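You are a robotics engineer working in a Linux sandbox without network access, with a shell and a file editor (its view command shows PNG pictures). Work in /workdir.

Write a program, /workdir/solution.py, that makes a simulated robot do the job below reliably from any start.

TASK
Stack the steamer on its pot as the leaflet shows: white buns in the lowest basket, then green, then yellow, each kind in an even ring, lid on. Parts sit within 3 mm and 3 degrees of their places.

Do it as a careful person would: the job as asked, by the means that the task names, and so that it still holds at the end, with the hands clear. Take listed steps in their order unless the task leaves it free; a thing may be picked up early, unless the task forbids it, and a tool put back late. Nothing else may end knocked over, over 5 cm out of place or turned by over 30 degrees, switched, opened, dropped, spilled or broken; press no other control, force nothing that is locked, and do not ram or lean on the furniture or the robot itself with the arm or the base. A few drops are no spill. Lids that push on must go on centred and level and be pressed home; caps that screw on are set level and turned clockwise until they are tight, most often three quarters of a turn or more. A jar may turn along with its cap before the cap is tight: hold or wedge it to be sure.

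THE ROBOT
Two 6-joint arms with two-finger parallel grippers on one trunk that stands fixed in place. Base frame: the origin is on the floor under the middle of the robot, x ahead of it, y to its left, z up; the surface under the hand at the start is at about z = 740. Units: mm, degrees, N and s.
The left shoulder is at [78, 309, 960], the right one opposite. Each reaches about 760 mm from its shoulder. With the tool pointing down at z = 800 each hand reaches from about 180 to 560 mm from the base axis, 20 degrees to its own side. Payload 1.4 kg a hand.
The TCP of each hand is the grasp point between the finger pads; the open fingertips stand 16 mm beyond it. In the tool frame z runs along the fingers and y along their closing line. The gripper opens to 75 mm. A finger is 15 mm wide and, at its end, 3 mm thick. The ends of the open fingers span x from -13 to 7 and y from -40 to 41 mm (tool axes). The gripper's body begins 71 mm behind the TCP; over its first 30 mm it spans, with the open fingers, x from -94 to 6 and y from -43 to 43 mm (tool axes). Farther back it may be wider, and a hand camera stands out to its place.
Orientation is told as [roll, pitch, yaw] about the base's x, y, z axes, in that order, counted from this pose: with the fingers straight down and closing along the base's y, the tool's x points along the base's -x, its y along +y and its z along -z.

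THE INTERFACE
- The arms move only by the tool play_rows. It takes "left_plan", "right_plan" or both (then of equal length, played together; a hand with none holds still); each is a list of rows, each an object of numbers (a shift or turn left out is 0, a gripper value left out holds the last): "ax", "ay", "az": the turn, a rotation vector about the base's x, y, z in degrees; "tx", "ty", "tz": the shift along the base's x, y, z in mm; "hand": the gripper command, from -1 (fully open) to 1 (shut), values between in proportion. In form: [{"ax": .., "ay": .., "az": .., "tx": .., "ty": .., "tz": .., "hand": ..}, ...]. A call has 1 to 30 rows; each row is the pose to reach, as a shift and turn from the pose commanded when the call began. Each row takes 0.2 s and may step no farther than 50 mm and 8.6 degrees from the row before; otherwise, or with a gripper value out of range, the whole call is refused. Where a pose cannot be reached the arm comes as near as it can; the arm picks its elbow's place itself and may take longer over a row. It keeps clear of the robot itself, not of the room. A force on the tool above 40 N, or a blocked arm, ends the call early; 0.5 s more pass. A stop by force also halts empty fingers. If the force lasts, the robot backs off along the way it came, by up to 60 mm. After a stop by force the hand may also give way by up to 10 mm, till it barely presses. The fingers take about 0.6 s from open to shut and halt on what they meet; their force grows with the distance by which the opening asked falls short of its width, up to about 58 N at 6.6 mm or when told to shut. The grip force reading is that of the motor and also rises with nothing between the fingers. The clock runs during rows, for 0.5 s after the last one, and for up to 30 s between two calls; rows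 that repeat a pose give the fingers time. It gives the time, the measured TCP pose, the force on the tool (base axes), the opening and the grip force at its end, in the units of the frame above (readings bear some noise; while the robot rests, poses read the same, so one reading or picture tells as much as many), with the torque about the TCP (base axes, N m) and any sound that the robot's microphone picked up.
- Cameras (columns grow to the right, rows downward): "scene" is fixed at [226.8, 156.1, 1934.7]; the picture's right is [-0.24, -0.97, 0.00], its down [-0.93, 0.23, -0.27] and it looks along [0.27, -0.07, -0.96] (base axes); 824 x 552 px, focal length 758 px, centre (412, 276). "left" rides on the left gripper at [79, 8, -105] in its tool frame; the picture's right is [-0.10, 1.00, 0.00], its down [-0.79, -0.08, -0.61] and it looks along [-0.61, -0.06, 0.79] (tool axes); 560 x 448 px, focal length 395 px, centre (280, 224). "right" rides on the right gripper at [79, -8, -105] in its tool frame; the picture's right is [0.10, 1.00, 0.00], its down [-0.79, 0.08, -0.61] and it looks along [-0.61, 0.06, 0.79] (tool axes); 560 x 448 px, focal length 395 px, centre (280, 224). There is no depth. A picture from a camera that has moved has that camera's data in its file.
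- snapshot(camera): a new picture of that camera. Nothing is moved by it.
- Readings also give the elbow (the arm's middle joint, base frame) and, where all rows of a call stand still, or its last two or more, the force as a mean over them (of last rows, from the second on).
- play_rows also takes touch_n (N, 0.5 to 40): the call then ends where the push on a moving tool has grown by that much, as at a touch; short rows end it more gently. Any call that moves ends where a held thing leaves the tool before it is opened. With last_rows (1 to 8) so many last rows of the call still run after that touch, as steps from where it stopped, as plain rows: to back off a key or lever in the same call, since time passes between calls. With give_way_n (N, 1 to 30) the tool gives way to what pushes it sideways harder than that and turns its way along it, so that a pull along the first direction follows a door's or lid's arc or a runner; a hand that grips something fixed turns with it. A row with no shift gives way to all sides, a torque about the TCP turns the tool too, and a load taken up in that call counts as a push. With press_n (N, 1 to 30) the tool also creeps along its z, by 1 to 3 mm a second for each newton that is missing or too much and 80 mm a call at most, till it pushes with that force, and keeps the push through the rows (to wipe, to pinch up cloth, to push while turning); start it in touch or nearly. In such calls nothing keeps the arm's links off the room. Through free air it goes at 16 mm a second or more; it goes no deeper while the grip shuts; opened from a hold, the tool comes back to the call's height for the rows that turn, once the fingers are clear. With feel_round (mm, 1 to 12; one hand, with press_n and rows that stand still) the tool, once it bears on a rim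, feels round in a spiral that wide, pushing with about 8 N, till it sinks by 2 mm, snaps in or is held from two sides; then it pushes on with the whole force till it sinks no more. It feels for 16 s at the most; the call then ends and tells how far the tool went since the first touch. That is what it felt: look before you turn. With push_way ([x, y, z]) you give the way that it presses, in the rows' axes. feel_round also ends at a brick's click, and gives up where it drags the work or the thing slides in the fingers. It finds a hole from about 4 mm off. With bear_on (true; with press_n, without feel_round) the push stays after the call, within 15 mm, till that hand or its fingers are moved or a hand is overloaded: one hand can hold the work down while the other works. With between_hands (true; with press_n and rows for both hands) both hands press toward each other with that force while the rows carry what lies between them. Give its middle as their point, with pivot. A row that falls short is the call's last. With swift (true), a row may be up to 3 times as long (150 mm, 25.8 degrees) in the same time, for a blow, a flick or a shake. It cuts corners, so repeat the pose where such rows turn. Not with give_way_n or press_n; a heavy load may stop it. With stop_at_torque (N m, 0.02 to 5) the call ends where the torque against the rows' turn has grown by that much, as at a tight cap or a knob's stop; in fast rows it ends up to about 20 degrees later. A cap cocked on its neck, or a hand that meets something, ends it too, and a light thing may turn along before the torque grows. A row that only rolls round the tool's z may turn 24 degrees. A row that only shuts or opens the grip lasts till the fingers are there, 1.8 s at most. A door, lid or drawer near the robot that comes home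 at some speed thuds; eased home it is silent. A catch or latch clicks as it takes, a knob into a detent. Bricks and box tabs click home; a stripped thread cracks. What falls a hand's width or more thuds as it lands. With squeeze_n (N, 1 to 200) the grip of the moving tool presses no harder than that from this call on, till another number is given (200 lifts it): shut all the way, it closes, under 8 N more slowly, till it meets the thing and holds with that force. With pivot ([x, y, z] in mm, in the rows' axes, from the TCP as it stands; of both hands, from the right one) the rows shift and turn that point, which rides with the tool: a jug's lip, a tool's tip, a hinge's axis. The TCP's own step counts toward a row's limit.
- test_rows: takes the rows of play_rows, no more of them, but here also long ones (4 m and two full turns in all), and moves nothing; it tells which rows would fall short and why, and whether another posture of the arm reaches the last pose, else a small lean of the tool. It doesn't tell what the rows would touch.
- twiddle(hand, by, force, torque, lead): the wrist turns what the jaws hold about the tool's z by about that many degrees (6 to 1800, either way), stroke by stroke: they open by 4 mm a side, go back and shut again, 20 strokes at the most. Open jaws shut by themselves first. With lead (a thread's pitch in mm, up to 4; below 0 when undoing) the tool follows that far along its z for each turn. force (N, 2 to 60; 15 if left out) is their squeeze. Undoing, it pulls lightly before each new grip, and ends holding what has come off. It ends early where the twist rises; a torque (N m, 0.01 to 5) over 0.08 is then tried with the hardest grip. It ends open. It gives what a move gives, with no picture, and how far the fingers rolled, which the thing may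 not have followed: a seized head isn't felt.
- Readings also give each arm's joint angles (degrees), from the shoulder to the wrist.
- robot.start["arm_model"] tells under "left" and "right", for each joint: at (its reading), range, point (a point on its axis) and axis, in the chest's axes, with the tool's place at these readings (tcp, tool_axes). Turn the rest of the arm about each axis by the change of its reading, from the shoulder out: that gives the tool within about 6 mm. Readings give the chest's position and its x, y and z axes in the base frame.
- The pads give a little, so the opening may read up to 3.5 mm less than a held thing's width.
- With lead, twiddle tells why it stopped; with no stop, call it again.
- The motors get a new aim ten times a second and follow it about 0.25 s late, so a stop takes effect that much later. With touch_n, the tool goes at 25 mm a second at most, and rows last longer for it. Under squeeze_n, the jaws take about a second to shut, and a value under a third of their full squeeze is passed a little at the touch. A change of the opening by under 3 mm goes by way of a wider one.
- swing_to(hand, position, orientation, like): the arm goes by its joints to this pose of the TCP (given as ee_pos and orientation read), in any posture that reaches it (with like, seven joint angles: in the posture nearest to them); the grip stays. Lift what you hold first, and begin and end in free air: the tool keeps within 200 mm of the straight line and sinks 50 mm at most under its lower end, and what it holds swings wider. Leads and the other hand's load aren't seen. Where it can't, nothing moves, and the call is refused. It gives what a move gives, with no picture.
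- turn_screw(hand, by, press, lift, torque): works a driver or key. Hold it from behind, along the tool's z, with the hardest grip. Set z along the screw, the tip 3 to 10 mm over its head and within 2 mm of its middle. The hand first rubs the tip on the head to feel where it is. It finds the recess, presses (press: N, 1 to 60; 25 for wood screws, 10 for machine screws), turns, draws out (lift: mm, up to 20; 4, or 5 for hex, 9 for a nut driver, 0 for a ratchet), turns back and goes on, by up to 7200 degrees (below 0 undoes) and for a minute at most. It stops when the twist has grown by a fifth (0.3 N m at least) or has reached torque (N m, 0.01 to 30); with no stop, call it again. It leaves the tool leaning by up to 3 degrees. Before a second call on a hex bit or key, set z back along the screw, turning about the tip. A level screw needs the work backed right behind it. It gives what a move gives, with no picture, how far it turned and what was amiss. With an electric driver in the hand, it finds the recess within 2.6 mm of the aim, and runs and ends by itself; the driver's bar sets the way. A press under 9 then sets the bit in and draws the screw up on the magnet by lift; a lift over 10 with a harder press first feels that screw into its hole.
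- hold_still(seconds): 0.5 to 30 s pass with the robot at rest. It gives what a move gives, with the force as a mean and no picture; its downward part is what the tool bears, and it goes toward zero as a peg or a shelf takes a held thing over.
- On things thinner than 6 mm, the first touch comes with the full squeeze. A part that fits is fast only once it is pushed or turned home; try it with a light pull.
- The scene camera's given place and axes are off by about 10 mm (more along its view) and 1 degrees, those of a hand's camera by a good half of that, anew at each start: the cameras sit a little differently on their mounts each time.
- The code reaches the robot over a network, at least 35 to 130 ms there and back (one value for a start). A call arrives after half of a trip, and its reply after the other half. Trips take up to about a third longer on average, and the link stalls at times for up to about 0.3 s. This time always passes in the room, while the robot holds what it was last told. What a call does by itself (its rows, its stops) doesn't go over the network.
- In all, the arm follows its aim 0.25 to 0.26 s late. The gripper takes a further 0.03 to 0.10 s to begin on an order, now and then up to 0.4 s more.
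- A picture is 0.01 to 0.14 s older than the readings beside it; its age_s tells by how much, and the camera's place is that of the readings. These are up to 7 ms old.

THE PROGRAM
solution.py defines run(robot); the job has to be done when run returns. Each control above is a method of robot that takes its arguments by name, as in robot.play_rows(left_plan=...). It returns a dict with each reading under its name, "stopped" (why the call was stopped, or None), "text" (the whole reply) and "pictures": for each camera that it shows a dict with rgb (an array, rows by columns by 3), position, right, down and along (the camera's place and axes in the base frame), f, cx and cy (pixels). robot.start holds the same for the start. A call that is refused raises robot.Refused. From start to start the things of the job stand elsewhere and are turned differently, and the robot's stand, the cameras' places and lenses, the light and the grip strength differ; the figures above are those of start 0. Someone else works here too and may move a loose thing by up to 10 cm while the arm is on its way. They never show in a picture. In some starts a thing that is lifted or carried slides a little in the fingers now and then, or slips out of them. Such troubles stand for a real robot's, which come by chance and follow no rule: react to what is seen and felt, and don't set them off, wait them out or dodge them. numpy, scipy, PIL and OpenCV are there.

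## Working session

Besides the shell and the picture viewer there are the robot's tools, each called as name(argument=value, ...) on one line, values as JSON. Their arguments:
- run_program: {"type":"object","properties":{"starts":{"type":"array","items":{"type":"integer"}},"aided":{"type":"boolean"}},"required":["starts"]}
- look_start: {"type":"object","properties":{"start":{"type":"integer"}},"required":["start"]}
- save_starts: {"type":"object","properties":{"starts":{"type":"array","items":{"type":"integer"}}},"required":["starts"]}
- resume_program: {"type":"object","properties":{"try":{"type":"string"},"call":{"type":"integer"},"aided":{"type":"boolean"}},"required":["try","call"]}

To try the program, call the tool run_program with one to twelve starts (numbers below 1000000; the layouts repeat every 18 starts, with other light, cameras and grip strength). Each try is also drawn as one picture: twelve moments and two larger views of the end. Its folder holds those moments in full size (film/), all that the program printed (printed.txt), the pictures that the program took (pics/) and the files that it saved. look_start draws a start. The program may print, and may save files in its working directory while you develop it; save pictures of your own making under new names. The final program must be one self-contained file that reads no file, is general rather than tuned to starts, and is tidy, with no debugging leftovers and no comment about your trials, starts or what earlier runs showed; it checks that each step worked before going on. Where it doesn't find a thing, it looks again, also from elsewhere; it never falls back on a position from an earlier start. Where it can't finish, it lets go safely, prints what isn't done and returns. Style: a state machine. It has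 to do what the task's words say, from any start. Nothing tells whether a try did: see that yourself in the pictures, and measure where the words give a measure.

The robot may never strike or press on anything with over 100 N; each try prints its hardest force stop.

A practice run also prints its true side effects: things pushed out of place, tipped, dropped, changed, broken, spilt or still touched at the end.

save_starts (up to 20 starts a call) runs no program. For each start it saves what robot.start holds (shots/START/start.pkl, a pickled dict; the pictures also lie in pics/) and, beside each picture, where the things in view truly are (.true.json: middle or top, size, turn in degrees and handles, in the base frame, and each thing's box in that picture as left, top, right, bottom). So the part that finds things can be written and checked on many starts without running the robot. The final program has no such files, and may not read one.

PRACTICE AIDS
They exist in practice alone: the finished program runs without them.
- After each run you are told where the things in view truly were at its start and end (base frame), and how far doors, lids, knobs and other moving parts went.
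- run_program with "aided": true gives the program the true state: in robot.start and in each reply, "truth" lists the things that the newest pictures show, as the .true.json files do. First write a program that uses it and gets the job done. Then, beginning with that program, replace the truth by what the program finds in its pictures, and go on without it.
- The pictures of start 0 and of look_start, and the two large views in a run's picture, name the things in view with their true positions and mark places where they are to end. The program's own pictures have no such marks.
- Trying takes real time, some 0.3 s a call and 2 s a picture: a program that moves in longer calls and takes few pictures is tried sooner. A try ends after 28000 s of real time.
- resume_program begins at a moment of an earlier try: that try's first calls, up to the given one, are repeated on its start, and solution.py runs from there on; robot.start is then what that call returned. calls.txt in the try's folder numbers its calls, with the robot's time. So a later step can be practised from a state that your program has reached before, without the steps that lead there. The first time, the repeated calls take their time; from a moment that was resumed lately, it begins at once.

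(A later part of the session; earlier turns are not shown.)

```bash
cd /workdir; cat dev/kin.py; cat dev/xlib.py; cat dev/emod.py; cat dev/emod2.py; cat dev/fing2.py; cat solution.py | head -150
```

```text
import numpy as np, pickle
from scipy.spatial.transform import Rotation as Rot
from scipy.optimize import least_squares
R0=np.diag([-1.,1,-1])
class Arm:
    def __init__(s,m,chest=(0,0,960.)):
        idx=[0,1,3,4,5,6]
        s.at=np.array(m['at'])[idx]; s.ax=np.array(m['axis'])[idx]; s.ax/=np.linalg.norm(s.ax,axis=1)[:,None]
        s.pt=np.array(m['point'])[idx]+chest; s.rng=np.array(m['range'])[idx]
        s.tcp=np.array(m['tcp'])+chest; s.R=Rot.from_matrix(np.array(m['tool_axes']).T).as_matrix()
    def fk(s,q,full=False):
        R=np.eye(3);t=np.zeros(3);P=[];A=[]
        for i in range(6):
            P.append(R@s.pt[i]+t);A.append(R@s.ax[i])
            Ri=Rot.from_rotvec(s.ax[i]*np.radians(q[i]-s.at[i])).as_matrix()
            t=t+R@(s.pt[i]-Ri@s.pt[i]);R=R@Ri
        if full: return R@s.tcp+t,R@s.R,np.array(P),np.array(A)
        return R@s.tcp+t,R@s.R
    def ik(s,p,R,q0=None,it=60):
        q=np.array(s.at if q0 is None else q0,float)
        for k in range(it):
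            pp,RR,P,A=s.fk(q,True)
            e=np.r_[p-pp,200*Rot.from_matrix(R@RR.T).as_rotvec()]
            if np.linalg.norm(e)<0.2: break
            J=np.vstack([np.cross(A,pp-P).T,200*A.T])
            dq=np.linalg.solve(J.T@J+25*np.eye(6),J.T@e)
            dq=np.degrees(dq); dq*=min(1,20/np.abs(dq).max())
            q=np.clip(q+dq,s.rng[:,0],s.rng[:,1])
        return q,np.linalg.norm(e)
def ori(yaw,pitch,roll=0):
    return Rot.from_euler('z',yaw,degrees=True).as_matrix()@Rot.from_euler('y',-pitch,degrees=True).as_matrix()@Rot.from_euler('x',roll,degrees=True).as_matrix()@R0
if __name__=='__main__':
    s=pickle.load(open('shots/0/start.pkl','rb'))
    L=Arm(s['arm_model']['left'])
    q=np.array([0,0,90,0,90,0.]);print(np.round(L.fk(q,True)[2],1),L.fk(q))
    for z in [755,830,880,930,980,1020,1060,1100]:
        out=[]
        for pitch in [0,10,20,30,40,50]:
            ok=[];q=None
            for r in range(100,800,10):
                q,e=L.ik(np.array([60+r,300,z]),ori(0,pitch),None)
                if e<1: ok.append(r)
            out.append((pitch,min(ok),max(ok)) if ok else (pitch,None))
        print(z,out)
import numpy as np, pickle, time
from scipy.spatial.transform import Rotation as Rot
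R0=np.diag([-1.,1,-1])
def ori(yaw,pitch,roll=0):
    return Rot.from_euler('z',yaw,degrees=True).as_matrix()@Rot.from_euler('y',-pitch,degrees=True).as_matrix()@Rot.from_euler('x',roll,degrees=True).as_matrix()@R0
class X:
    def __init__(s,robot):
        s.r=robot; s.last=robot.start; s.log=[]; s.cmd={}
        for h in ('left','right'): s.cmd[h]=s.pose(h)
    def pose(s,h):
        return np.array(s.last[h+'_ee_pos']),Rot.from_euler('xyz',s.last[h+'_orientation'],degrees=True).as_matrix()@R0
    def rec(s,tag,out):
        s.log.append((tag,out,{h:s.cmd[h] for h in s.cmd}))
    def play(s,h,rows,tag='',**kw):
        out=s.r.play_rows(**{h+'_plan':rows},**kw); s.last=out
        r=rows[-1]; p,R=s.cmd[h]
        s.cmd[h]=(p+[r.get('tx',0),r.get('ty',0),r.get('tz',0)],Rot.from_rotvec([r.get('ax',0),r.get('ay',0),r.get('az',0)],degrees=True).as_matrix()@R)
        s.rec(tag or 'play',out)
        if out['stopped']: print('STOPPED',out['stopped'])
        return out
    def go(s,h,p,R=None,hand=None,step=35,astep=7,hold=0,tag='',**kw):
        p0,R0_=s.cmd[h]
        if R is None: R=R0_
        d=np.array(p,float)-p0; w=Rot.from_matrix(R@R0_.T).as_rotvec(degrees=True)
        n=int(max(1,np.ceil(np.linalg.norm(d)/step),np.ceil(np.linalg.norm(w)/astep)))
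        rows=[]
        for i in list(range(1,n+1))+[n]*hold:
            f=i/n; r=dict(zip(('tx','ty','tz','ax','ay','az'),map(float,np.r_[d*f,w*f])))
            if hand is not None: r['hand']=hand
            rows.append(r)
        out=s.play(h,rows,tag,**kw)
        pm,Rm=s.pose(h)
        print(tag,h,'t',out['t'],'cmd',np.round(s.cmd[h][0],1),'err',np.round(pm-s.cmd[h][0],1),np.round(Rot.from_matrix(Rm@s.cmd[h][1].T).as_rotvec(degrees=True),1),'F',out[h+'_wrist_force'],'w',out[h+'_gripper_width'],out[h+'_gripper_force'],'pics',list(out.get('pictures',{}).keys()))
        return out
    def snap(s,c,tag=''):
        out=s.r.snapshot(camera=c); 
        s.rec('snap '+c+' '+tag,{**{k:v for k,v in s.last.items() if k not in('pictures','truth')},**out}); return out
    def save(s):
        def cl(o):
            o=dict(o)
            if 'pictures' in o: o['pictures']={c:dict(p) for c,p in o['pictures'].items()}
            return o
        pickle.dump([(t,cl(o),c) for t,o,c in s.log],open('log.pkl','wb'))
import sys,pickle; sys.path.insert(0,'dev')
from pnp import *
from kin import Arm
out=pickle.load(open('/workdir/dev/pnp.pkl','rb'))
def cols(A,D):
    p,R,P,Ax=A.fk(D['q'],True);C=D['C'];d={}
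    J=np.vstack([np.radians(1)*np.cross(Ax,C-P).T,Ax.T])
    d['off']=(J,3.)
    Rt=D['Rt']
    d['camt']=(np.vstack([Rt,np.zeros((3,3))]),4.);d['camr']=(np.vstack([np.zeros((3,3)),Rt]),.5)
    # gravity torques
    com=[(P[1]+P[2])/2,(P[2]+P[3])/2,P[4],P[5]+R[:,2]*40];m=[1.2,1.,.5,.9];first=[1,2,4,5]
    tau=np.array([sum(Ax[i]@np.cross((c-P[i])/1000,[0,0,-9.8*mm]) for c,mm,f in zip(com,m,first) if f>=i) for i in range(6)])
    D['tau']=tau
    d['sag']=(J[:,1:5]*tau[1:5],np.array([.3,.3,1.5,1.5]))
    d['sign']=(J[:,1:5]*np.tanh(tau[1:5]/.05),.5)
    d['gain']=(J*np.radians(D['q']-[0,20,90,50,90,0]),1.5)
    d['base']=(np.vstack([np.c_[np.eye(3),np.radians(1)*np.cross(np.eye(3)[:2],C-P[0]).T],np.c_[np.zeros((3,3)),np.eye(3)[:,:2]]]),np.array([3,3,3,1,1]))
    d['len']=(np.vstack([np.c_[unit(P[2]-P[1]),unit(P[3]-P[2])],np.zeros((3,2))]),2.)
    sx=np.cross(Ax[1],UP);Ls=[unit(P[2]-P[1]),unit(P[3]-P[2])];Z=[Ls[0],np.cross(Ls[0],Ax[1]),Ls[1],np.cross(Ls[1],Ax[1])]
    d['twist']=(np.array([np.r_[np.radians(1)*np.cross(z,C-P[k]),z] for z,k in zip(Z,(2,2,3,3))]).T,.7)
    return d
if __name__=='__main__':
 for (s,h),DD in out.items():
    A=Arm(pickle.load(open(f'shots/{s}/start.pkl','rb'))['arm_model'][h])
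    DD=[D for D in DD if np.sqrt(D['cov'][0,0])<4 and np.sqrt(D['cov'][3,3])<.6 and len(D['obs'])>1]
    CC=[cols(A,D) for D in DD]
    print(s,h,len(DD),'fk err',np.round(np.max([np.linalg.norm(A.fk(D['q'])[0]-D['p']) for D in DD]),1))
    for mod in (['off','camt','camr'],['off','camt','camr','sag'],['off','camt','camr','sag','sign'],['off','camt','camr','gain'],['off','camt','camr','sag','base'],['off','camt','camr','sag','base','len','twist','gain']):
        H=[np.hstack([c[k][0] for k in mod]) for c in CC];sd=np.concatenate([np.broadcast_to(CC[0][k][1],CC[0][k][0].shape[1]) for k in mod])
        def f(x,full=True):
            r=np.concatenate([resid(D['obs'],D['C'],(Hh@x)[:3],turn((Hh@x)[3:])) for D,Hh in zip(DD,H)])
            return np.r_[r,x/sd] if full else r
        x=np.zeros(len(sd))
        for fs in (30,2): r=least_squares(f,x,loss='cauchy',f_scale=fs);x=r.x
        e=np.array([D['x']-Hh@x for D,Hh in zip(DD,H)])
        print('   ','+'.join(mod[3:]),'cost %.0f/%d'%(2*r.cost,len(f(x,False))),'res',np.round(np.median(abs(e),0)*1.48,2),np.round(x,1).tolist() if len(x)<22 and 'gain' not in mod else '')
from emod import *
for (s,h),DD in out.items():
    A=Arm(pickle.load(open(f'shots/{s}/start.pkl','rb'))['arm_model'][h])
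    DD=[D for D in DD if np.sqrt(D['cov'][0,0])<4 and np.sqrt(D['cov'][3,3])<.6 and len(D['obs'])>1]
    CC=[cols(A,D) for D in DD]
    for c in CC:
        c['bt']=(c['base'][0][:,:3],25.);c['br']=(c['base'][0][:,3:],1.)
    print(s,h,len(DD))
    B=['off','camt','camr','bt']
    for mod in (B,B+['sag'],B+['sag','br'],B+['sag','sign'],B+['sag','gain']):
        H=[np.hstack([c[k][0] for k in mod]) for c in CC];sd=np.concatenate([np.broadcast_to(CC[0][k][1],CC[0][k][0].shape[1]) for k in mod])
        def f(x,full=True):
            r=np.concatenate([resid(D['obs'],D['C'],(Hh@x)[:3],turn((Hh@x)[3:])) for D,Hh in zip(DD,H)])
            return np.r_[r,x/sd] if full else r
        x=np.zeros(len(sd))
        for fs in (30,2): r=least_squares(f,x,loss='cauchy',f_scale=fs);x=r.x
        e=np.array([D['x']-Hh@x for D,Hh in zip(DD,H)])
        print('   ','+'.join(mod[4:]),'cost %.0f/%d'%(2*r.cost,len(f(x,False))),'res',np.round(np.median(abs(e),0)*1.48,2),np.round(x,1).tolist() if len(mod)<6 else '')
        if mod==B+['sag']:
            for q in (A.at,np.array([0,20,90,70,90,0.])):
                p,R=A.fk(q);c=cols(A,dict(q=q,C=p,Rt=R));print('        tcp err at',q,np.round(np.hstack([c['off'][0],c['base'][0][:,:3],c['sag'][0]])@np.r_[x[:6],x[12:]],1))
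import sys,pickle; sys.path.insert(0,'dev')
exec(open('dev/src/a_head.py').read()+open('dev/src/b_vision.py').read())
from mont import mont
from scipy.optimize import least_squares
V=[]
def add(o,h,key):
    v=View(o['pictures'][h]);Rt=Rotation.from_euler('xyz',o[h+'_orientation'],degrees=True).as_matrix()@TOOL_DOWN
    v.position=(v.position-o[h+'_ee_pos'])@Rt;v.axes=Rt.T@v.axes;V.append((v,o[h+'_gripper_width'],key))
for i in range(18):
    s=pickle.load(open(f'shots/{i}/start.pkl','rb'))
    for k,h in enumerate(HANDS): add(s,h,2*i+k)
for t,o,c in pickle.load(open('runs/005_start0/log.pkl','rb')):
    if t=='snap right finger' and o['right_gripper_width']>10: add(o,'right',1)
print(V[0][0].position,V[0][0].axes,V[1][0].position,V[1][0].axes,np.std([v[0].position for v in V[0:36:2]],0))
# chain: D C B A E F  (x,t,z)
G0=np.array([(6,19,-46),(4,6,-9),(3,2.3,16),(3,0,16),(-9.5,0,16),(-50,1,-29)],float)
N=(10,8,2,4,8)
def pts(G,w):
    P=[];T=[]
    for s in (1,-1):
        Q=G*[1,s,1]+[0,s*w/2,0]
        for k,n in enumerate(N):
            f=np.linspace(0,1,n+2)[1:-1,None];P.append(Q[k]+f*(Q[k+1]-Q[k]));T.append(np.tile(s*(Q[k+1]-Q[k]),(n,1)))
    return np.vstack(P),np.vstack(T)
def prj(v,P,x): return v.project(P@turn(x[3:]).T+x[:3])
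def nrm(v,P,T,x):
    d=unit(prj(v,P+.01*T,x)-prj(v,P,x));return np.c_[-d[:,1],d[:,0]]
X=np.zeros((36,6));G=G0.copy()
for v,w,k in V[:36]:
    P,T=pts(G,w);l=np.ascontiguousarray(v.colours[...,0]);n=nrm(v,P,T,np.zeros(6))
    g=np.stack(np.meshgrid(np.arange(-14,14.1,.7),np.arange(-14,14.1,.7),np.arange(-12,12.1,1.5)),-1).reshape(-1,3)
    u=v.project(P[None]+g[:,None]);sc=np.tanh(2*(v.sample(l,u+3*n)-v.sample(l,u-3*n))).sum(1)
    X[k,:3]=g[np.argmax(sc)]
    if k==0: print(sc.max(),sc.min())
for it,reach in enumerate((8,5,3,2,2,2,2,2)):
    M=[]
    for v,w,k in V:
        P,T=pts(G,w);u=prj(v,P,X[k]);n=nrm(v,P,T,X[k]);o,q=colour_edge(v,u,n,reach,1);M.append((u+o[:,None]*n,n,q))
    def f(z):
        Gz=z[:18].reshape(6,3);Xz=z[18:].reshape(36,6)
        r=[((prj(v,pts(Gz,w)[0],Xz[k])-u)*n).sum(1)*q for (v,w,k),(u,n,q) in zip(V,M)]
        return np.r_[np.concatenate(r),((Gz-G0)/[[2,2,1],[2,2,2],[3,1,.05],[3,.05,.05],[3,.05,.05],[3,2,.5]]).ravel()*.4,(Xz/[5,5,5,.5,.5,.5]).ravel()*.4,(Gz[2,0]-Gz[3,0])*3]
    r=least_squares(f,np.r_[G.ravel(),X.ravel()],loss='soft_l1',f_scale=.5,max_nfev=12);G=r.x[:18].reshape(6,3);X=r.x[18:].reshape(36,6)
    print(np.round(G,1).tolist(),np.median(abs(r.fun[:2000])))
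print(np.round(X.mean(0),2),np.round(X.std(0),2),abs(X).max(0).round(1))
ims=[]
for v,w,k in (V[0],V[13],V[35],V[-1]):
    im=cv2.resize((255*(v.rgb/255)**.6).astype(np.uint8),None,fx=2,fy=2,interpolation=cv2.INTER_CUBIC)
    for u in prj(v,pts(G,w)[0],X[k]): cv2.circle(im,tuple(np.rint(u*2+.5).astype(int).tolist()),2,(255,0,0),-1)
    ims.append(im[240:])
mont(ims,'dev/m.png',2,.7)
import numpy as np, pickle, time
from scipy.spatial.transform import Rotation as Rot
R0=np.diag([-1.,1,-1])
def ori(yaw,pitch,roll=0):
    return Rot.from_euler('z',yaw,degrees=True).as_matrix()@Rot.from_euler('y',-pitch,degrees=True).as_matrix()@Rot.from_euler('x',roll,degrees=True).as_matrix()@R0
class X:
    def __init__(s,robot):
        s.r=robot; s.last=robot.start; s.log=[]; s.cmd={}
        for h in ('left','right'): s.cmd[h]=s.pose(h)
    def pose(s,h):
        return np.array(s.last[h+'_ee_pos']),Rot.from_euler('xyz',s.last[h+'_orientation'],degrees=True).as_matrix()@R0
    def rec(s,tag,out):
        s.log.append((tag,out,{h:s.cmd[h] for h in s.cmd}))
    def play(s,h,rows,tag='',**kw):
        out=s.r.play_rows(**{h+'_plan':rows},**kw); s.last=out
        r=rows[-1]; p,R=s.cmd[h]
        s.cmd[h]=(p+[r.get('tx',0),r.get('ty',0),r.get('tz',0)],Rot.from_rotvec([r.get('ax',0),r.get('ay',0),r.get('az',0)],degrees=True).as_matrix()@R)
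        s.rec(tag or 'play',out)
        if out['stopped']: print('STOPPED',out['stopped'])
        return out
    def go(s,h,p,R=None,hand=None,step=35,astep=7,hold=0,tag='',**kw):
        p0,R0_=s.cmd[h]
        if R is None: R=R0_
        d=np.array(p,float)-p0; w=Rot.from_matrix(R@R0_.T).as_rotvec(degrees=True)
        n=int(max(1,np.ceil(np.linalg.norm(d)/step),np.ceil(np.linalg.norm(w)/astep)))
        rows=[]
        for i in list(range(1,n+1))+[n]*hold:
            f=i/n; r=dict(zip(('tx','ty','tz','ax','ay','az'),map(float,np.r_[d*f,w*f])))
            if hand is not None: r['hand']=hand
            rows.append(r)
        out=s.play(h,rows,tag,**kw)
        pm,Rm=s.pose(h)
        print(tag,h,'t',out['t'],'cmd',np.round(s.cmd[h][0],1),'err',np.round(pm-s.cmd[h][0],1),np.round(Rot.from_matrix(Rm@s.cmd[h][1].T).as_rotvec(degrees=True),1),'F',out[h+'_wrist_force'],'w',out[h+'_gripper_width'],out[h+'_gripper_force'],'pics',list(out.get('pictures',{}).keys()))
        return out
    def snap(s,c,tag=''):
        out=s.r.snapshot(camera=c); 
        s.rec('snap '+c+' '+tag,{**{k:v for k,v in s.last.items() if k not in('pictures','truth')},**out}); return out
    def save(s):
        def cl(o):
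            o=dict(o)
            if 'pictures' in o: o['pictures']={c:dict(p) for c,p in o['pictures'].items()}
            return o
        pickle.dump([(t,cl(o),c) for t,o,c in s.log],open('log.pkl','wb'))
class Arm:
    def __init__(s,m,chest=(0,0,960.)):
        idx=[0,1,3,4,5,6]
        s.at=np.array(m['at'])[idx]; s.ax=np.array(m['axis'])[idx]; s.ax/=np.linalg.norm(s.ax,axis=1)[:,None]
        s.pt=np.array(m['point'])[idx]+chest; s.rng=np.array(m['range'])[idx]
        s.tcp=np.array(m['tcp'])+chest; s.R=Rot.from_matrix(np.array(m['tool_axes']).T).as_matrix()
    def fk(s,q,full=False):
        R=np.eye(3);t=np.zeros(3);P=[];A=[]
        for i in range(6):
            P.append(R@s.pt[i]+t);A.append(R@s.ax[i])
            Ri=Rot.from_rotvec(s.ax[i]*np.radians(q[i]-s.at[i])).as_matrix()
            t=t+R@(s.pt[i]-Ri@s.pt[i]);R=R@Ri
        if full: return R@s.tcp+t,R@s.R,np.array(P),np.array(A)
        return R@s.tcp+t,R@s.R
    def ik(s,p,R,q0=None,it=60):
        q=np.array(s.at if q0 is None else q0,float)
        for k in range(it):
            pp,RR,P,A=s.fk(q,True)
            e=np.r_[p-pp,200*Rot.from_matrix(R@RR.T).as_rotvec()]
            if np.linalg.norm(e)<0.2: break
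            J=np.vstack([np.cross(A,pp-P).T,200*A.T])
            dq=np.linalg.solve(J.T@J+25*np.eye(6),J.T@e)
            dq=np.degrees(dq); dq*=min(1,20/np.abs(dq).max())
            q=np.clip(q+dq,s.rng[:,0],s.rng[:,1])
        return q,np.linalg.norm(e)
def run(robot):
    x=X(robot); rng=np.random.default_rng(1)
    A={h:Arm(robot.start['arm_model'][h]) for h in ('left','right')}
    pot=[t for t in robot.start['truth'] if 'pot' in t['name']][0]['centre']
    try:
        print(robot.test_rows(left_plan=[{'tx':900}]))
        print(robot.test_rows(left_plan=[{'tx':10}]))
        for h,o,sg in (('left','right',1),('right','left',-1)):
            x.go(o,[300,-sg*520,980],ori(-sg*40,10))
            n=0
            while n<24:
                if h=='left': tgt=np.array([pot[0]+rng.uniform(-120,30),pot[1]+rng.uniform(-150,350),780])
                else: tgt=np.array([pot[0]+rng.uniform(-120,60),pot[1]+rng.uniform(-400,-50),760])
                rad=np.degrees(np.arctan2(tgt[1]-sg*300,tgt[0]-60))
                R=ori(rad+rng.uniform(-60,60),rng.uniform(-5,35))
                al=R@np.array([-.64,0,.77]); p=tgt-al*rng.uniform(90,260)
                if p[2]<860 or p[0]>pot[0]+80 or p[0]<260: continue
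                p0,Ro=x.cmd[h]; w=Rot.from_matrix(R@Ro.T).as_rotvec(); q=None; ok=True
                for f in np.linspace(0,1,8):
                    q,e=A[h].ik(p0+f*(p-p0),Rot.from_rotvec(w*f).as_matrix()@Ro,q)
                    ok=ok and e<1 and q[2]<150
                if not ok: continue
                x.go(h,p,R,step=45,astep=8); x.snap(h,'cal'); n+=1
        x.snap('scene')
    finally:
        x.save()
```

View /workdir/start0/pics/000_scene.png

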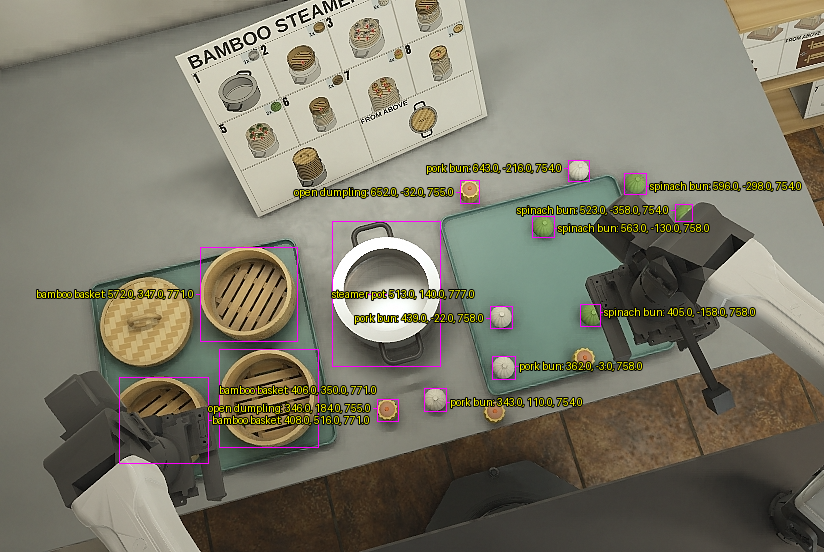

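```bash
cd /workdir; ls runs/004_start8/pics runs/005_start0/pics runs/003_start0/pics | head -120; cat dev/pnp.py dev/t1.py dev/meas.py dev/mont.py dev/rect.py; cat start0/pics/000_scene.json; cat shots/0/pics/*scene.true.json | head -c 2500
```

```text
runs/003_start0/pics:
000_left.json
000_left.png
000_right.json
000_right.png
000_scene.json
000_scene.png
002_left.json
002_left.png
004_left.json
004_left.png
007_left.json
007_left.png
009_left.json
009_left.png
011_left.json
011_left.png
013_left.json
013_left.png
016_left.json
016_left.png
018_left.json
018_left.png
020_left.json
020_left.png
023_left.json
023_left.png
025_left.json
025_left.png
026_scene.json
026_scene.png

runs/004_start8/pics:
000_left.json
000_left.png
000_right.json
000_right.png
000_scene.json
000_scene.png
005_left.json
005_left.png
007_left.json
007_left.png
009_left.json
009_left.png
011_left.json
011_left.png
014_left.json
014_left.png
016_left.json
016_left.png
018_left.json
018_left.png
020_left.json
020_left.png
023_left.json
023_left.png
025_scene.json
025_scene.png

runs/005_start0/pics:
000_left.json
000_left.png
000_right.json
000_right.png
000_scene.json
000_scene.png
003_right.json
003_right.png
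006_right.json
006_right.png
008_right.json
008_right.png
010_right.json
010_right.png
013_right.json
013_right.png
017_left.json
017_left.png
019_left.json
019_left.png
022_left.json
022_left.png
024_left.json
024_left.png
027_left.json
027_left.png
075_left.json
075_left.png
078_left.json
078_left.png
080_left.json
080_left.png
import sys,pickle; sys.path.insert(0,'dev')
exec(open('/workdir/dev/src/a_head.py').read())
from scipy.optimize import least_squares
NM={'white':'pork bun','green':'spinach bun','yellow':'open dumpling','pot':'steamer pot','basket':'bamboo basket'}
def match(D):
    obs=[]
    for k,o,ax,info,sup,seen in D['d']:
        c=[np.r_[t['centre'][:2],t['foot_top_z'][0]+(13 if k in OUTLINES else t['size'][2])] for t in D['o']['truth'] if t['name']==NM[k]]
        if not c or seen<.75 or sup<.7: continue
        d=[np.linalg.norm(x-o) for x in c];j=np.argmin(d)
        if d[j]>25+.09*np.linalg.norm(o-D['C']): continue
        n=3 if k in OUTLINES else 6
        w,V=np.linalg.eigh(info[:n,:n]);cov=(V/np.maximum(w,1e-3))@V.T
        cov=cov+np.diag(([.4**2]*3+[.002**2]*3)[:n])
        w,V=np.linalg.eigh(cov);obs.append((k,o,ax,(V/np.sqrt(w)).T,c[j]))
    return obs
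def resid(obs,C,dC,Q):
    out=[]
    for k,o,ax,W,X in obs:
        e=Q.T@(X-C-dC)+C-o
        if len(W)==6: e=np.r_[e,np.cross(ax,Q.T@UP)]
        out.append(W@e)
    return np.concatenate(out)
if __name__=='__main__':
  res=pickle.load(open('/workdir/dev/det.pkl','rb'));out={};E={k:[] for k in NM}
  for (s,h),DD in res.items():
    out[s,h]=[]
    for D in DD:
        obs=match(D)
        if sum(len(o[3]) for o in obs)<9: continue
        f=lambda x:resid(obs,D['C'],x[:3],turn(x[3:]))
        x=np.zeros(6)
        for fs in (30,5,1.5): r=least_squares(f,x,loss='cauchy',f_scale=fs);x=r.x
        cov=np.linalg.inv(r.jac.T@r.jac);o=D['o']
        Rt=Rotation.from_euler('xyz',o[h+'_orientation'],degrees=True).as_matrix()@TOOL_DOWN
        q=np.array(o[h+'_joint angles'])[[0,1,3,4,5,6]];p=np.array(o[h+'_ee_pos'])
        dt=D['C']+x[:3]+turn(x[3:])@(p-D['C'])-p
        for k,oo,ax,W,X in obs:
            e=turn(x[3:]).T@(X-D['C']-x[:3])+D['C']-oo;d=np.linalg.norm(oo-D['C']);E[k].append(e@(oo-D['C'])/d/d*100)
        out[s,h].append(dict(x=x,cov=cov,C=D['C'],R=D['R'],Rt=Rt,p=p,q=q,obs=obs,F=o[h+'_wrist_force']))
        if len(out[s,h])<7: print(s,h,'tcp',np.round(dt,1),'rot',np.round(x[3:],1),'tool',np.round(x[3:]@Rt,1),'rms %.1f'%np.median(abs(f(x))),np.round(np.sqrt(np.diag(cov)),1)[[0,3]],q)
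  for k in E: print(k,len(E[k]),np.round(np.percentile(E[k],[10,50,90]),2))
  pickle.dump(out,open('/workdir/dev/pnp.pkl','wb'))
import sys,pickle,time; sys.path.insert(0,'dev')
exec(open('dev/src/a_head.py').read()+open('dev/src/b_vision.py').read())
from mont import mont
def fingers(v):
    g=v.rgb.max(2); m=((v.colours[...,0]<-0.62)&(abs(v.colours[...,1])<.12)&(abs(v.colours[...,2])<.14)).astype(np.uint8); m[345:]=1
    m=cv2.morphologyEx(m,cv2.MORPH_OPEN,np.ones((5,5)))
    n,lab=cv2.connectedComponents(m); m=(lab==lab[-1,280]).astype(np.uint8)
    v.free=1-cv2.dilate(m,np.ones((9,9))).astype(np.float32)
def draw(im,v,pts,c):
    for u in v.project(pts): cv2.circle(im,tuple(np.rint(u).astype(int).tolist()),1,c,-1)
def detect(v):
    out=[]
    for k in ('white','green','yellow'):
        out+=[(k,f) for f in find_buns(v,k,742)]
    for k,rad,z in (('pot',POT_RIM,815),('basket',BASKET_RIM,798)):
        c=v.on_plane(np.array([280,150.]),z); fs=[]
        for s in rim_spots(v,rad,z,c,300,6):
            f=fit_rim(v,rad,s,reach=14)
            if f.support>.6 and f.seen>.5 and abs(f.origin[2]-z)<35:
                bam=v.sample(v.likeness('bamboo'),v.project(circle(v,f,np.mean(rad))[0]))[v.sees(circle(v,f,np.mean(rad))[0])].mean()
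                if (bam>.5)==(k=='basket'): fs.append(f)
        fs.sort(key=lambda f:-f.support*f.seen);keep=[]
        for f in fs:
            if all(np.linalg.norm(f.origin-g.origin)>60 for g in keep): keep.append(f)
        out+=[(k,f) for f in keep]
    return out
if __name__=='__main__':
  res={};ims=[]
  for s in (0,4,11):
    L=pickle.load(open(f'runs/006_start{s}/log.pkl','rb'))
    for h in ('left','right'):
        D=[];t0=time.time()
        O=[o for t,o,c in L if t==f'snap {h} cal']
        G=np.array([View(o['pictures'][h]).grey for o in O]);print(np.round(np.percentile(G,[10,50,90],axis=0).T,3).tolist())
        for i,o in enumerate(O):
            v=View(o['pictures'][h],np.median(G,0).astype(np.float32));fingers(v);d=detect(v)
            im=v.rgb.astype(np.uint8).copy()
            for k,f in d:
                if k in OUTLINES: draw(im,v,bun_contour(v,k,f,24)[0],(255,0,0))
                else:
                    for r in (POT_RIM if k=='pot' else BASKET_RIM): draw(im,v,circle(v,f,r)[0],(0,0,255))
                cv2.putText(im,'%.2f'%f.support,tuple(v.project(f.origin).astype(int).tolist()),0,.5,(255,0,255))
            if i in(3,11): ims.append(im[:380])
            D.append(dict(o={k:x for k,x in o.items() if k!='pictures'},C=v.position,R=v.axes,d=[(k,f.origin,f.axis,f.information,f.support,f.seen) for k,f in d]))
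        res[s,h]=D;print(s,h,[len(x['d']) for x in D],time.time()-t0)
  pickle.dump(res,open('dev/det.pkl','wb'));mont(ims,'dev/m.png',3,1)
from t1 import *
L=pickle.load(open('runs/003_start0/log.pkl','rb'))
O=[o for t,o,c in L if t.startswith('snap left')]
for o in O[::2]:
    h='left';Rt=Rotation.from_euler('xyz',o[h+'_orientation'],degrees=True).as_matrix()@TOOL_DOWN
    print(np.round((o['pictures'][h]['position']-o[h+'_ee_pos'])@Rt,2),end='')
print()
def level(v,f,z):
    w=np.cross(f.axis,UP);Q=turn(np.degrees(w));v.position=Q@(v.position-f.origin)+[0,0,z];v.axes=Q@v.axes
def top(v,z,Z=3.3,R=120):
    s=np.arange(-R,R,1/Z);P=np.stack(np.broadcast_arrays(-s[:,None],-s[None],z),-1)
    im=v.sample(v.rgb,v.project(P)).astype(np.uint8).copy()
    for k in range(-R,R,20): 
        for j in range(-R,R,20): cv2.circle(im,(int((k+R)*Z),int((j+R)*Z)),1,(255,0,0) if k*j else (0,0,255),-1)
    return im
def side(v,P0,d,Z=6.6):
    s=np.arange(-60,60,1/Z);z=np.arange(60,-10,-1/Z);P=P0+s[None,:,None]*d+z[:,None,None]*UP
    im=v.sample(v.rgb,v.project(P)).astype(np.uint8).copy()
    for k in range(-60,60,10):
        for j in range(-10,60,10): cv2.circle(im,(int((k+60)*Z),int((60-j)*Z)),2,(255,0,0) if k*j else (0,0,255),-1)
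    return im
v=View(O[8]['pictures']['left']);fingers(v);f=[f for k,f in detect(v) if k=='basket'][0];level(v,f,54);vb=v
# radii
for rad in (64,70):
    P,n=circle(v,Fit([0,0,54],UP),rad);u=v.project(P);nn=unit((n@v.axes)[:,:2]);o,q=colour_edge(v,u,nn,3);print(rad,np.median(o[q>.5]))
v2=View(O[9]['pictures']['left']);fingers(v2);f=[f for k,f in detect(v2) if k=='basket'][0];level(v2,f,54)
for z in np.arange(8,20,1.):
    s=np.arange(-30,30,.25);pr=[]
    for w in (vb,v2):
        a=heading(-1.5 if w is vb else -1.5);P=s[:,None,None]*a+np.arange(-10,10.)[None,:,None]*np.cross(UP,a)+z*UP
        pr.append(w.sample(np.ascontiguousarray(w.colours[...,0]),w.project(P)).mean(1))
    e=[s[1:][np.nonzero((p[:-1]>np.percentile(p,70)-.25)!=(p[1:]>np.percentile(p,70)-.25))[0]] for p in pr]
    if z in (10,12,14,16): print(z,e)
vp=View(O[6]['pictures']['left']);fingers(vp);f=[f for k,f in detect(vp) if k=='pot'][0];level(vp,f,75)
for rad in POT_RIM:
    P,n=circle(vp,Fit([0,0,75],UP),rad);u=vp.project(P);nn=unit((n@vp.axes)[:,:2]);o,q=colour_edge(vp,u,nn,3);print(rad,np.median(o[q>.5]))
vl=View(O[10]['pictures']['left']);fingers(vl);s=vl.on_plane(np.array([231,132.]),768)
f=Fit(s,UP);bam=vl.likeness('bamboo')
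fit_edges(vl,f,lambda f:circle(vl,f,70),lambda p,n,r:colour_edge(vl,p,n,r),(8,5,3,2,2),20,4);print(f.origin,f.axis,f.support);level(vl,f,24)
A=np.hstack([top(vp,60),top(vb,14)]);B=np.hstack([side(vl,np.zeros(3),heading(89.)),side(v2,np.array([-70,0,0.]),heading(89.))])
cv2.imwrite('dev/m.png',np.vstack([A,B[:,:A.shape[1]]])[...,::-1])
import sys
from PIL import Image, ImageDraw
def mont(files,out,cols=3,scale=1.0):
    ims=[Image.open(f).convert('RGB') if isinstance(f,str) else Image.fromarray(f) for f in files]
    w=int(max(i.width for i in ims)*scale);h=int(max(i.height for i in ims)*scale)
    W=Image.new('RGB',(w*cols,h*((len(ims)+cols-1)//cols)))
    for k,i in enumerate(ims):
        i=i.resize((int(i.width*scale),int(i.height*scale)),Image.LANCZOS)
        if isinstance(files[k],str): ImageDraw.Draw(i).text((3,3),files[k].split('/')[-1],fill=(255,0,0))
        W.paste(i,((k%cols)*w,(k//cols)*h))
    W.save(out)
if __name__=='__main__':
    mont(sys.argv[4:],sys.argv[1],int(sys.argv[2]),float(sys.argv[3]))
import sys,pickle,cv2,numpy as np; sys.path.insert(0,'dev')
from cam import *
L=pickle.load(open('runs/004_start8/log.pkl','rb'))
P=[o['pictures']['left'] for t,o,c in L if t.startswith('snap left')]
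a=np.array([646,454,740.]);b=np.array([620,20,740.]);e=(b-a)/np.linalg.norm(b-a)
n=np.array([-e[1],e[0],0]);up=n*0.5+np.array([0,0,.866])
S=6
def H(p):
    uv=np.float32([[0,0],[420,0],[420,297],[0,297]])
    X=np.array([a+u*e+(297-v)*up for u,v in uv])
    return cv2.getPerspectiveTransform(uv*S,np.float32(proj(p,X)))
def mask(p):
    g=p['rgb'].max(2); med=np.median([q['rgb'].mean(2) for q in P],0); sd=np.std([q['rgb'].mean(2) for q in P],0)
    m=(np.max([q['rgb'].mean(2) for q in P],0)>140).astype(np.uint8)
    return cv2.erode(m,np.ones((9,9)))
M=mask(P[0])
sift=cv2.SIFT_create(contrastThreshold=0.01)
F=[sift.detectAndCompute(cv2.resize(cv2.cvtColor(p['rgb'],cv2.COLOR_RGB2GRAY),None,fx=2,fy=2,interpolation=cv2.INTER_CUBIC),cv2.resize(M,None,fx=2,fy=2)) for p in P]
def sr(ref,box,name,Z=8):
    # super-resolve box (x0,y0,x1,y1 in the 180-degree turned ref picture)
    x0,y0,x1,y1=box
    T=np.array([[-1/Z,0,559-x0],[0,-1/Z,447-y0],[0,0,1]])
    size=((x1-x0)*Z,(y1-y0)*Z)
    R=cv2.warpPerspective(P[ref]['rgb'],T,size,flags=cv2.INTER_CUBIC|cv2.WARP_INVERSE_MAP)
    Image=R
    cv2.imwrite(name,R[...,::-1])
    return R
A=sr(0,(190,155,310,275),'dev/p3.png',6)
B=sr(0,(195,328,315,448),'dev/p7.png',6)
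C=sr(6,(180,150,300,270),'dev/p5.png',6)
D=sr(1,(180,155,300,275),'dev/p2.png',6)
cv2.imwrite('dev/m.png',np.vstack([np.hstack([A,B]),np.hstack([C,D])])[...,::-1])
{"position": [226.8, 156.1, 1934.7], "right": [-0.2388, -0.9711, 0.0], "down": [-0.9342, 0.2298, -0.273], "along": [0.2651, -0.0652, -0.962], "f": 758.3, "cx": 412.0, "cy": 276.0, "age_s": 0.029}{"time_s": 0.0, "things": [{"name": "steamer pot", "centre": [513.0, 140.0, 777.0], "size": [162.0, 231.0, 75.0], "yaw": -90.0, "tilt": 0, "foot_top_z": [740.0, 815.0], "box": [332, 221, 440, 366]}, {"name": "bamboo basket", "centre": [406.0, 350.0, 771.0], "size": [140.0, 140.0, 54.0], "yaw": -91.0, "tilt": 0, "foot_top_z": [744.0, 798.0], "box": [219, 349, 318, 447]}, {"name": "pork bun", "centre": [643.0, -216.0, 754.0], "size": [34.0, 33.0, 29.0], "yaw": -123.0, "tilt": 0, "foot_top_z": [740.0, 769.0], "box": [568, 160, 589, 181]}, {"name": "pork bun", "centre": [343.0, 110.0, 754.0], "size": [34.0, 33.0, 29.0], "yaw": 163.0, "tilt": 0, "foot_top_z": [740.0, 769.0], "box": [424, 388, 446, 411]}, {"name": "pork bun", "centre": [439.0, -22.0, 758.0], "size": [34.0, 33.0, 29.0], "yaw": 69.0, "tilt": 0, "foot_top_z": [744.0, 773.0], "box": [490, 306, 512, 328]}, {"name": "pork bun", "centre": [407.0, -235.0, 758.0], "size": [34.0, 33.0, 29.0], "yaw": -134.0, "tilt": 0, "foot_top_z": [744.0, 773.0]}, {"name": "pork bun", "centre": [362.0, -3.0, 758.0], "size": [34.0, 33.0, 29.0], "yaw": -137.0, "tilt": 0, "foot_top_z": [744.0, 773.0], "box": [492, 356, 515, 379]}, {"name": "bamboo basket", "centre": [408.0, 516.0, 771.0], "size": [140.0, 140.0, 54.0], "yaw": -66.0, "tilt": 0, "foot_top_z": [744.0, 798.0], "box": [119, 377, 208, 463]}, {"name": "spinach bun", "centre": [352.0, -319.0, 754.0], "size": [34.0, 33.0, 29.0],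 "yaw": -174.0, "tilt": 0, "foot_top_z": [740.0, 769.0]}, {"name": "spinach bun", "centre": [596.0, -298.0, 754.0], "size": [34.0, 33.0, 29.0], "yaw": -58.0, "tilt": 0, "foot_top_z": [740.0, 769.0], "box": [624, 173, 646, 194]}, {"name": "spinach bun", "centre": [523.0, -358.0, 754.0], "size": [34.0, 33.0, 29.0], "yaw": -78.0, "tilt": 0, "foot_top_z": [740.0, 769.0], "box": [675, 204, 692, 221]}, {"name": "spinach bun", "centre": [405.0, -158.0, 758.0], "size": [34.0, 33.0, 29.0], "yaw": -32.0, "tilt": 0, "foot_top_z": [744.0, 773.0], "box": [580, 304, 600, 326]}, {"name": "spinach bun", "centre": [563.0, -130.0, 758.0], "size": [34.0, 33.0, 29.0], "yaw": 91.0, "tilt": 0, "foot_top_z": [744.0, 773.0], "box": [532, 216, 554, 237]}, {"name": "bamboo basket", "centre": [572.0, 347.0, 771.0], "size": [140.0, 140.0, 54.0], "yaw": -41.0, "tilt": 0, "foot_top_z": [744.0, 798.0], "box": [200, 247, 297, 341]}, {"name": "open dumpling", "centre": [652.0, -32.0, 755.0], "size": [32.0, 31.0, 30.0], "yaw": 96.0, "tilt": 0, "foot_top_z": [740.0, 770.0], "bo
```

```bash
cd /workdir; python3 dev/mont.py dev/m.png 3 1 runs/003_start0/pics/{002,013,016,018,020,023}_left.png runs/005_start0/pics/{003_right,017_left,075_left}.png; python3 - <<'E'
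import pickle
s=pickle.load(open('shots/0/start.pkl','rb'))
print(s['arm_model']); print({k:v for k,v in s.items() if k not in('pictures','arm_model','text')})
E
```

```text
{'left': {'at': [-27.36, 4.88, 0.0, 99.26, 75.49, 90.69, -27.22], 'range': [[-148.0, 173.0], [-88.0, 118.0], [0.0, 0.0], [2.0, 175.0], [-88.0, 88.0], [2.0, 178.0], [-118.0, 118.0]], 'point': [[60.0, 300.0, -40.9], [77.8, 309.2, 0.0], [77.8, 309.2, 0.0], [97.7, 319.5, 263.0], [321.7, 435.4, 261.4], [357.2, 453.8, 187.6], [322.2, 436.1, 152.1]], 'axis': [[0.0, 0.0, -1.0], [-0.4596, 0.8881, 0.0], [0.0, 0.0, 0.0], [-0.4596, 0.8881, 0.0], [-0.4596, 0.8881, 0.0], [0.8881, 0.4596, 0.0065], [-0.0002, -0.0136, 0.9999]], 'slides': [False, False, False, False, False, False, False], 'tcp': [278.2, 437.8, 21.1], 'tool_axes': [[-1.0, -0.0025, -0.0003], [-0.0025, 0.9999, 0.0136], [0.0002, 0.0136, -0.9999]]}, 'right': {'at': [28.54, 11.48, 0.0, 91.45, 76.72, 89.6, 28.46], 'range': [[-148.0, 173.0], [-88.0, 118.0], [0.0, 0.0], [2.0, 175.0], [-88.0, 88.0], [2.0, 178.0], [-118.0, 118.0]], 'point': [[60.0, -300.0, -40.9], [77.6, -290.4, 0.0], [77.6, -290.4, 0.0], [123.7, -265.3, 258.7], [345.3, -144.8, 262.4], [380.4, -125.8, 188.6], [345.8, -144.3, 153.1]], 'axis': [[0.0, 0.0, 1.0], [-0.4777, 0.8785, 0.0], [0.0, 0.0, 0.0], [-0.4777, 0.8785, 0.0], [-0.4777, 0.8785, 0.0], [-0.8785, -0.4777, -0.0062], [0.0021, 0.0091, -1.0]], 'slides': [False, False, False, False, False, False, False], 'tcp': [302.1, -143.2, 22.0], 'tool_axes': [[-1.0, -0.0014, -0.0021], [-0.0014, 1.0, 0.0091], [0.0021, 0.0091, -1.0]]}}
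{'stopped': None, 't': 0.0, 'left_ee_pos': [278.0, 437.9, 981.1], 'left_orientation': [0.8, 0.0, 0.2], 'left_wrist_force': [-0.7, 0.3, -0.3], 'left_moment': [0.01, 0.01, 0.01], 'left_gripper_width': 75.1, 'left_gripper_force': 0.1, 'left_joint angles': [-27.4, 4.9, 0.0, 99.3, 75.5, 90.7, -27.2], 'left_elbow': [100.3, 320.0, 1222.4], 'right_ee_pos': [302.2, -143.2, 981.9], 'right_orientation': [0.5, -0.1, 0.1], 'right_wrist_force': [0.6, 0.0, 0.3], 'right_moment': [0.03, 0.01, 0.04], 'right_gripper_width': 75.1, 'right_gripper_force': 0.0, 'right_joint angles': [28.5, 11.5, 0.0, 91.4, 76.7, 89.6, 28.5], 'right_elbow': [125.9, -265.1, 1221.8], 'chest position': [-0.1, -0.1, 960.0], 'chest axes': [[1.0, 0.0004, 0.0], [-0.0004, 1.0, 0.0], [0.0, 0.0, 1.0]]}
```

View /workdir/dev/m.png

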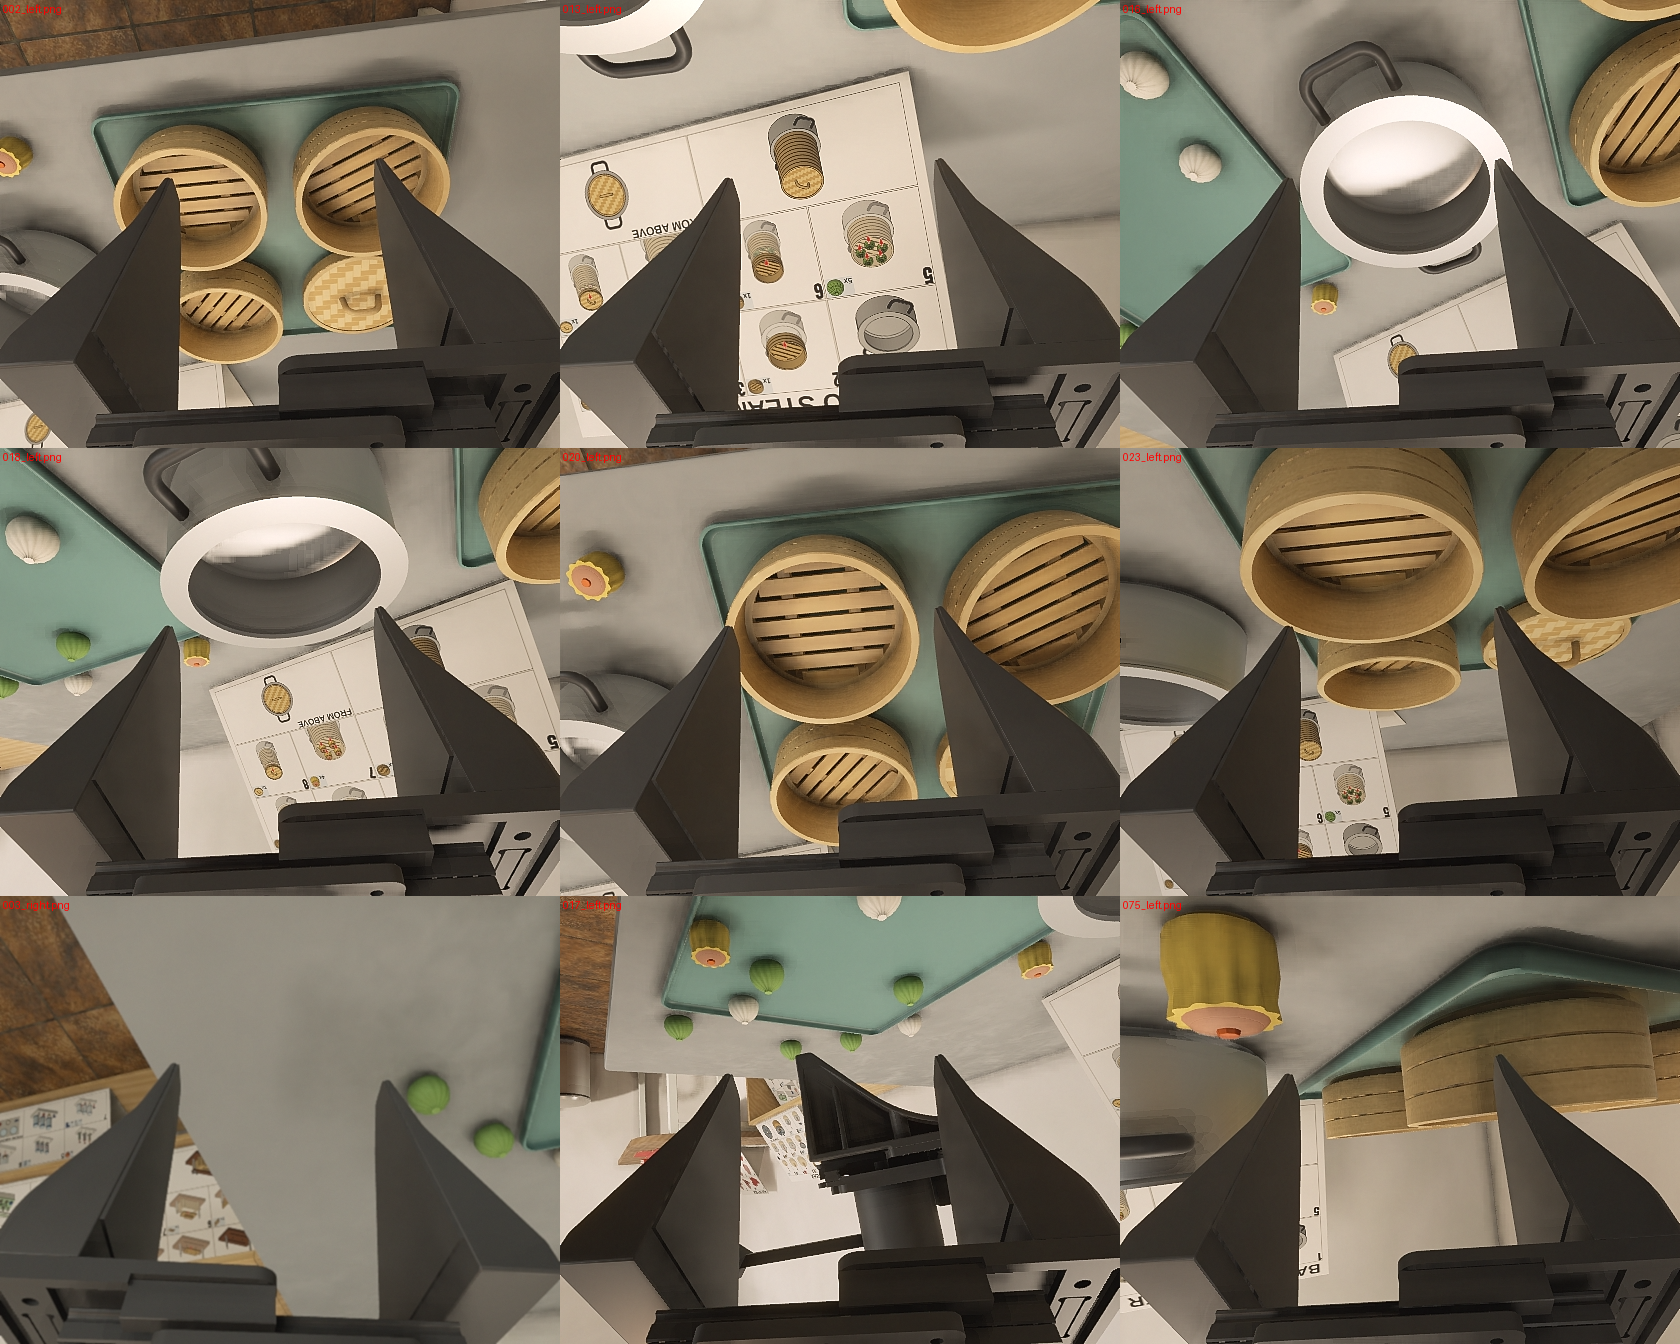

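```bash
cd /workdir; python3 - <<'E'
import json,glob,numpy as np
for s in range(18):
    T={}
    for f in glob.glob(f'shots/{s}/pics/*.true.json'):
        for t in json.load(open(f))['things']: T[(t['name'],tuple(t['centre']))]=t
    B=[t for t in T.values() if 'bun' in t['name'] or 'dump' in t['name']]
    P=np.array([t['centre'][:2] for t in B]);dl=np.linalg.norm(P-[60,300],axis=1);dr=np.linalg.norm(P-[60,-300],axis=1)
    pot=[t['centre'][:2] for t in T.values() if 'pot' in t['name']]
    o=np.argsort(-np.minimum(dl,dr))[:3]
    print(s,len(B),pot,'L<=570:',(dl<570).sum(),'far',[(P[i].astype(int).tolist(),int(dl[i]),int(dr[i])) for i in o],'near',int(np.minimum(dl,dr).min()),[ (t['centre'][:2],t['yaw']) for t in T.values() if 'tray' in t['name']])
E
ls runs/005_start0 runs/005_start0/film
```

```text
0 12 [[513.0, 140.0]] L<=570: 4 far [([652, -32], 678, 649), ([643, -216], 778, 589), ([596, -298], 803, 536)] near 292 []
1 10 [[384.0, 192.0]] L<=570: 6 far [([549, -30], 589, 558), ([558, -129], 657, 526), ([400, -97], 522, 395)] near 273 [([373.0, -71.0], -90.0)]
2 12 [[474.0, 233.0]] L<=570: 9 far [([711, 18], 709, 724), ([597, 40], 596, 635), ([513, -42], 567, 521)] near 283 []
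3 12 [[463.0, 90.0]] L<=570: 4 far [([591, -165], 705, 547), ([602, -251], 772, 544), ([526, -51], 583, 528)] near 276 []
4 12 [[430.0, 28.0]] L<=570: 2 far [([681, -190], 791, 630), ([552, -141], 660, 517), ([499, -277], 725, 439)] near 197 []
5 12 [[483.0, 32.0]] L<=570: 2 far [([594, -165], 708, 550), ([603, -334], 834, 544), ([583, -248], 757, 525)] near 237 []
6 12 [[513.0, 240.0]] L<=570: 6 far [([652, -30], 677, 650), ([602, 95], 579, 670), ([555, 12], 572, 585)] near 278 []
7 12 [[553.0, 183.0]] L<=570: 3 far [([701, -150], 783, 658), ([653, -24], 675, 654), ([640, 36], 637, 670)] near 319 []
8 12 [[398.0, 232.0]] L<=570: 12 far [([552, 46], 553, 601), ([473, -90], 568, 463), ([321, 1], 396, 398)] near 186 []
9 12 [[463.0, 140.0]] L<=570: 8 far [([650, -171], 754, 603), ([554, -242], 733, 497), ([469, -167], 620, 430)] near 204 []
10 12 [[513.0, 190.0]] L<=570: 6 far [([660, -59], 699, 646), ([656, 66], 640, 699), ([557, -21], 591, 569)] near 279 []
11 12 [[463.0, 190.0]] L<=570: 6 far [([596, -8], 618, 610), ([596, -178], 718, 549), ([546, 56], 543, 602)] near 238 []
12 12 [[513.0, 90.0]] L<=570: 6 far [([598, -104], 672, 572), ([553, -41], 599, 556), ([488, -76], 569, 483)] near 283 []
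13 12 [[463.0, 240.0]] L<=570: 8 far [([551, -68], 613, 543), ([469, 14], 499, 515), ([469, -36], 529, 486)] near 230 []
14 12 [[487.0, 82.0]] L<=570: 5 far [([592, -80], 653, 575), ([547, -161], 670, 506), ([522, -253], 720, 464)] near 226 []
15 12 [[513.0, 190.0]] L<=570: 6 far [([663, -132], 741, 625), ([588, 55], 582, 636), ([589, -64], 642, 579)] near 286 []
16 12 [[513.0, 90.0]] L<=570: 2 far [([751, -192], 848, 699), ([649, -90], 706, 625), ([651, -327], 861, 591)] near 286 []
17 12 [[463.0, 240.0]] L<=570: 8 far [([611, 64], 599, 660), ([599, -48], 641, 595), ([596, -124], 683, 564)] near 230 []
runs/005_start0:
calls.txt
film
film.png
log.pkl
pics
printed.txt
solution.py

runs/005_start0/film:
00_0s.png
01_6s.png
02_18s.png
03_24s.png
04_29s.png
05_36s.png
06_47s.png
07_53s.png
08_58s.png
09_64s.png
10_76s.png
11_76s.png
```

```bash
cd /workdir; python3 dev/mont.py dev/m.png 2 1 runs/005_start0/film/{04_29s,07_53s,09_64s,11_76s}.png; python3 -c "
from PIL import Image; print(Image.open('runs/005_start0/film/04_29s.png').size)"
```

```text
(640, 400)
```

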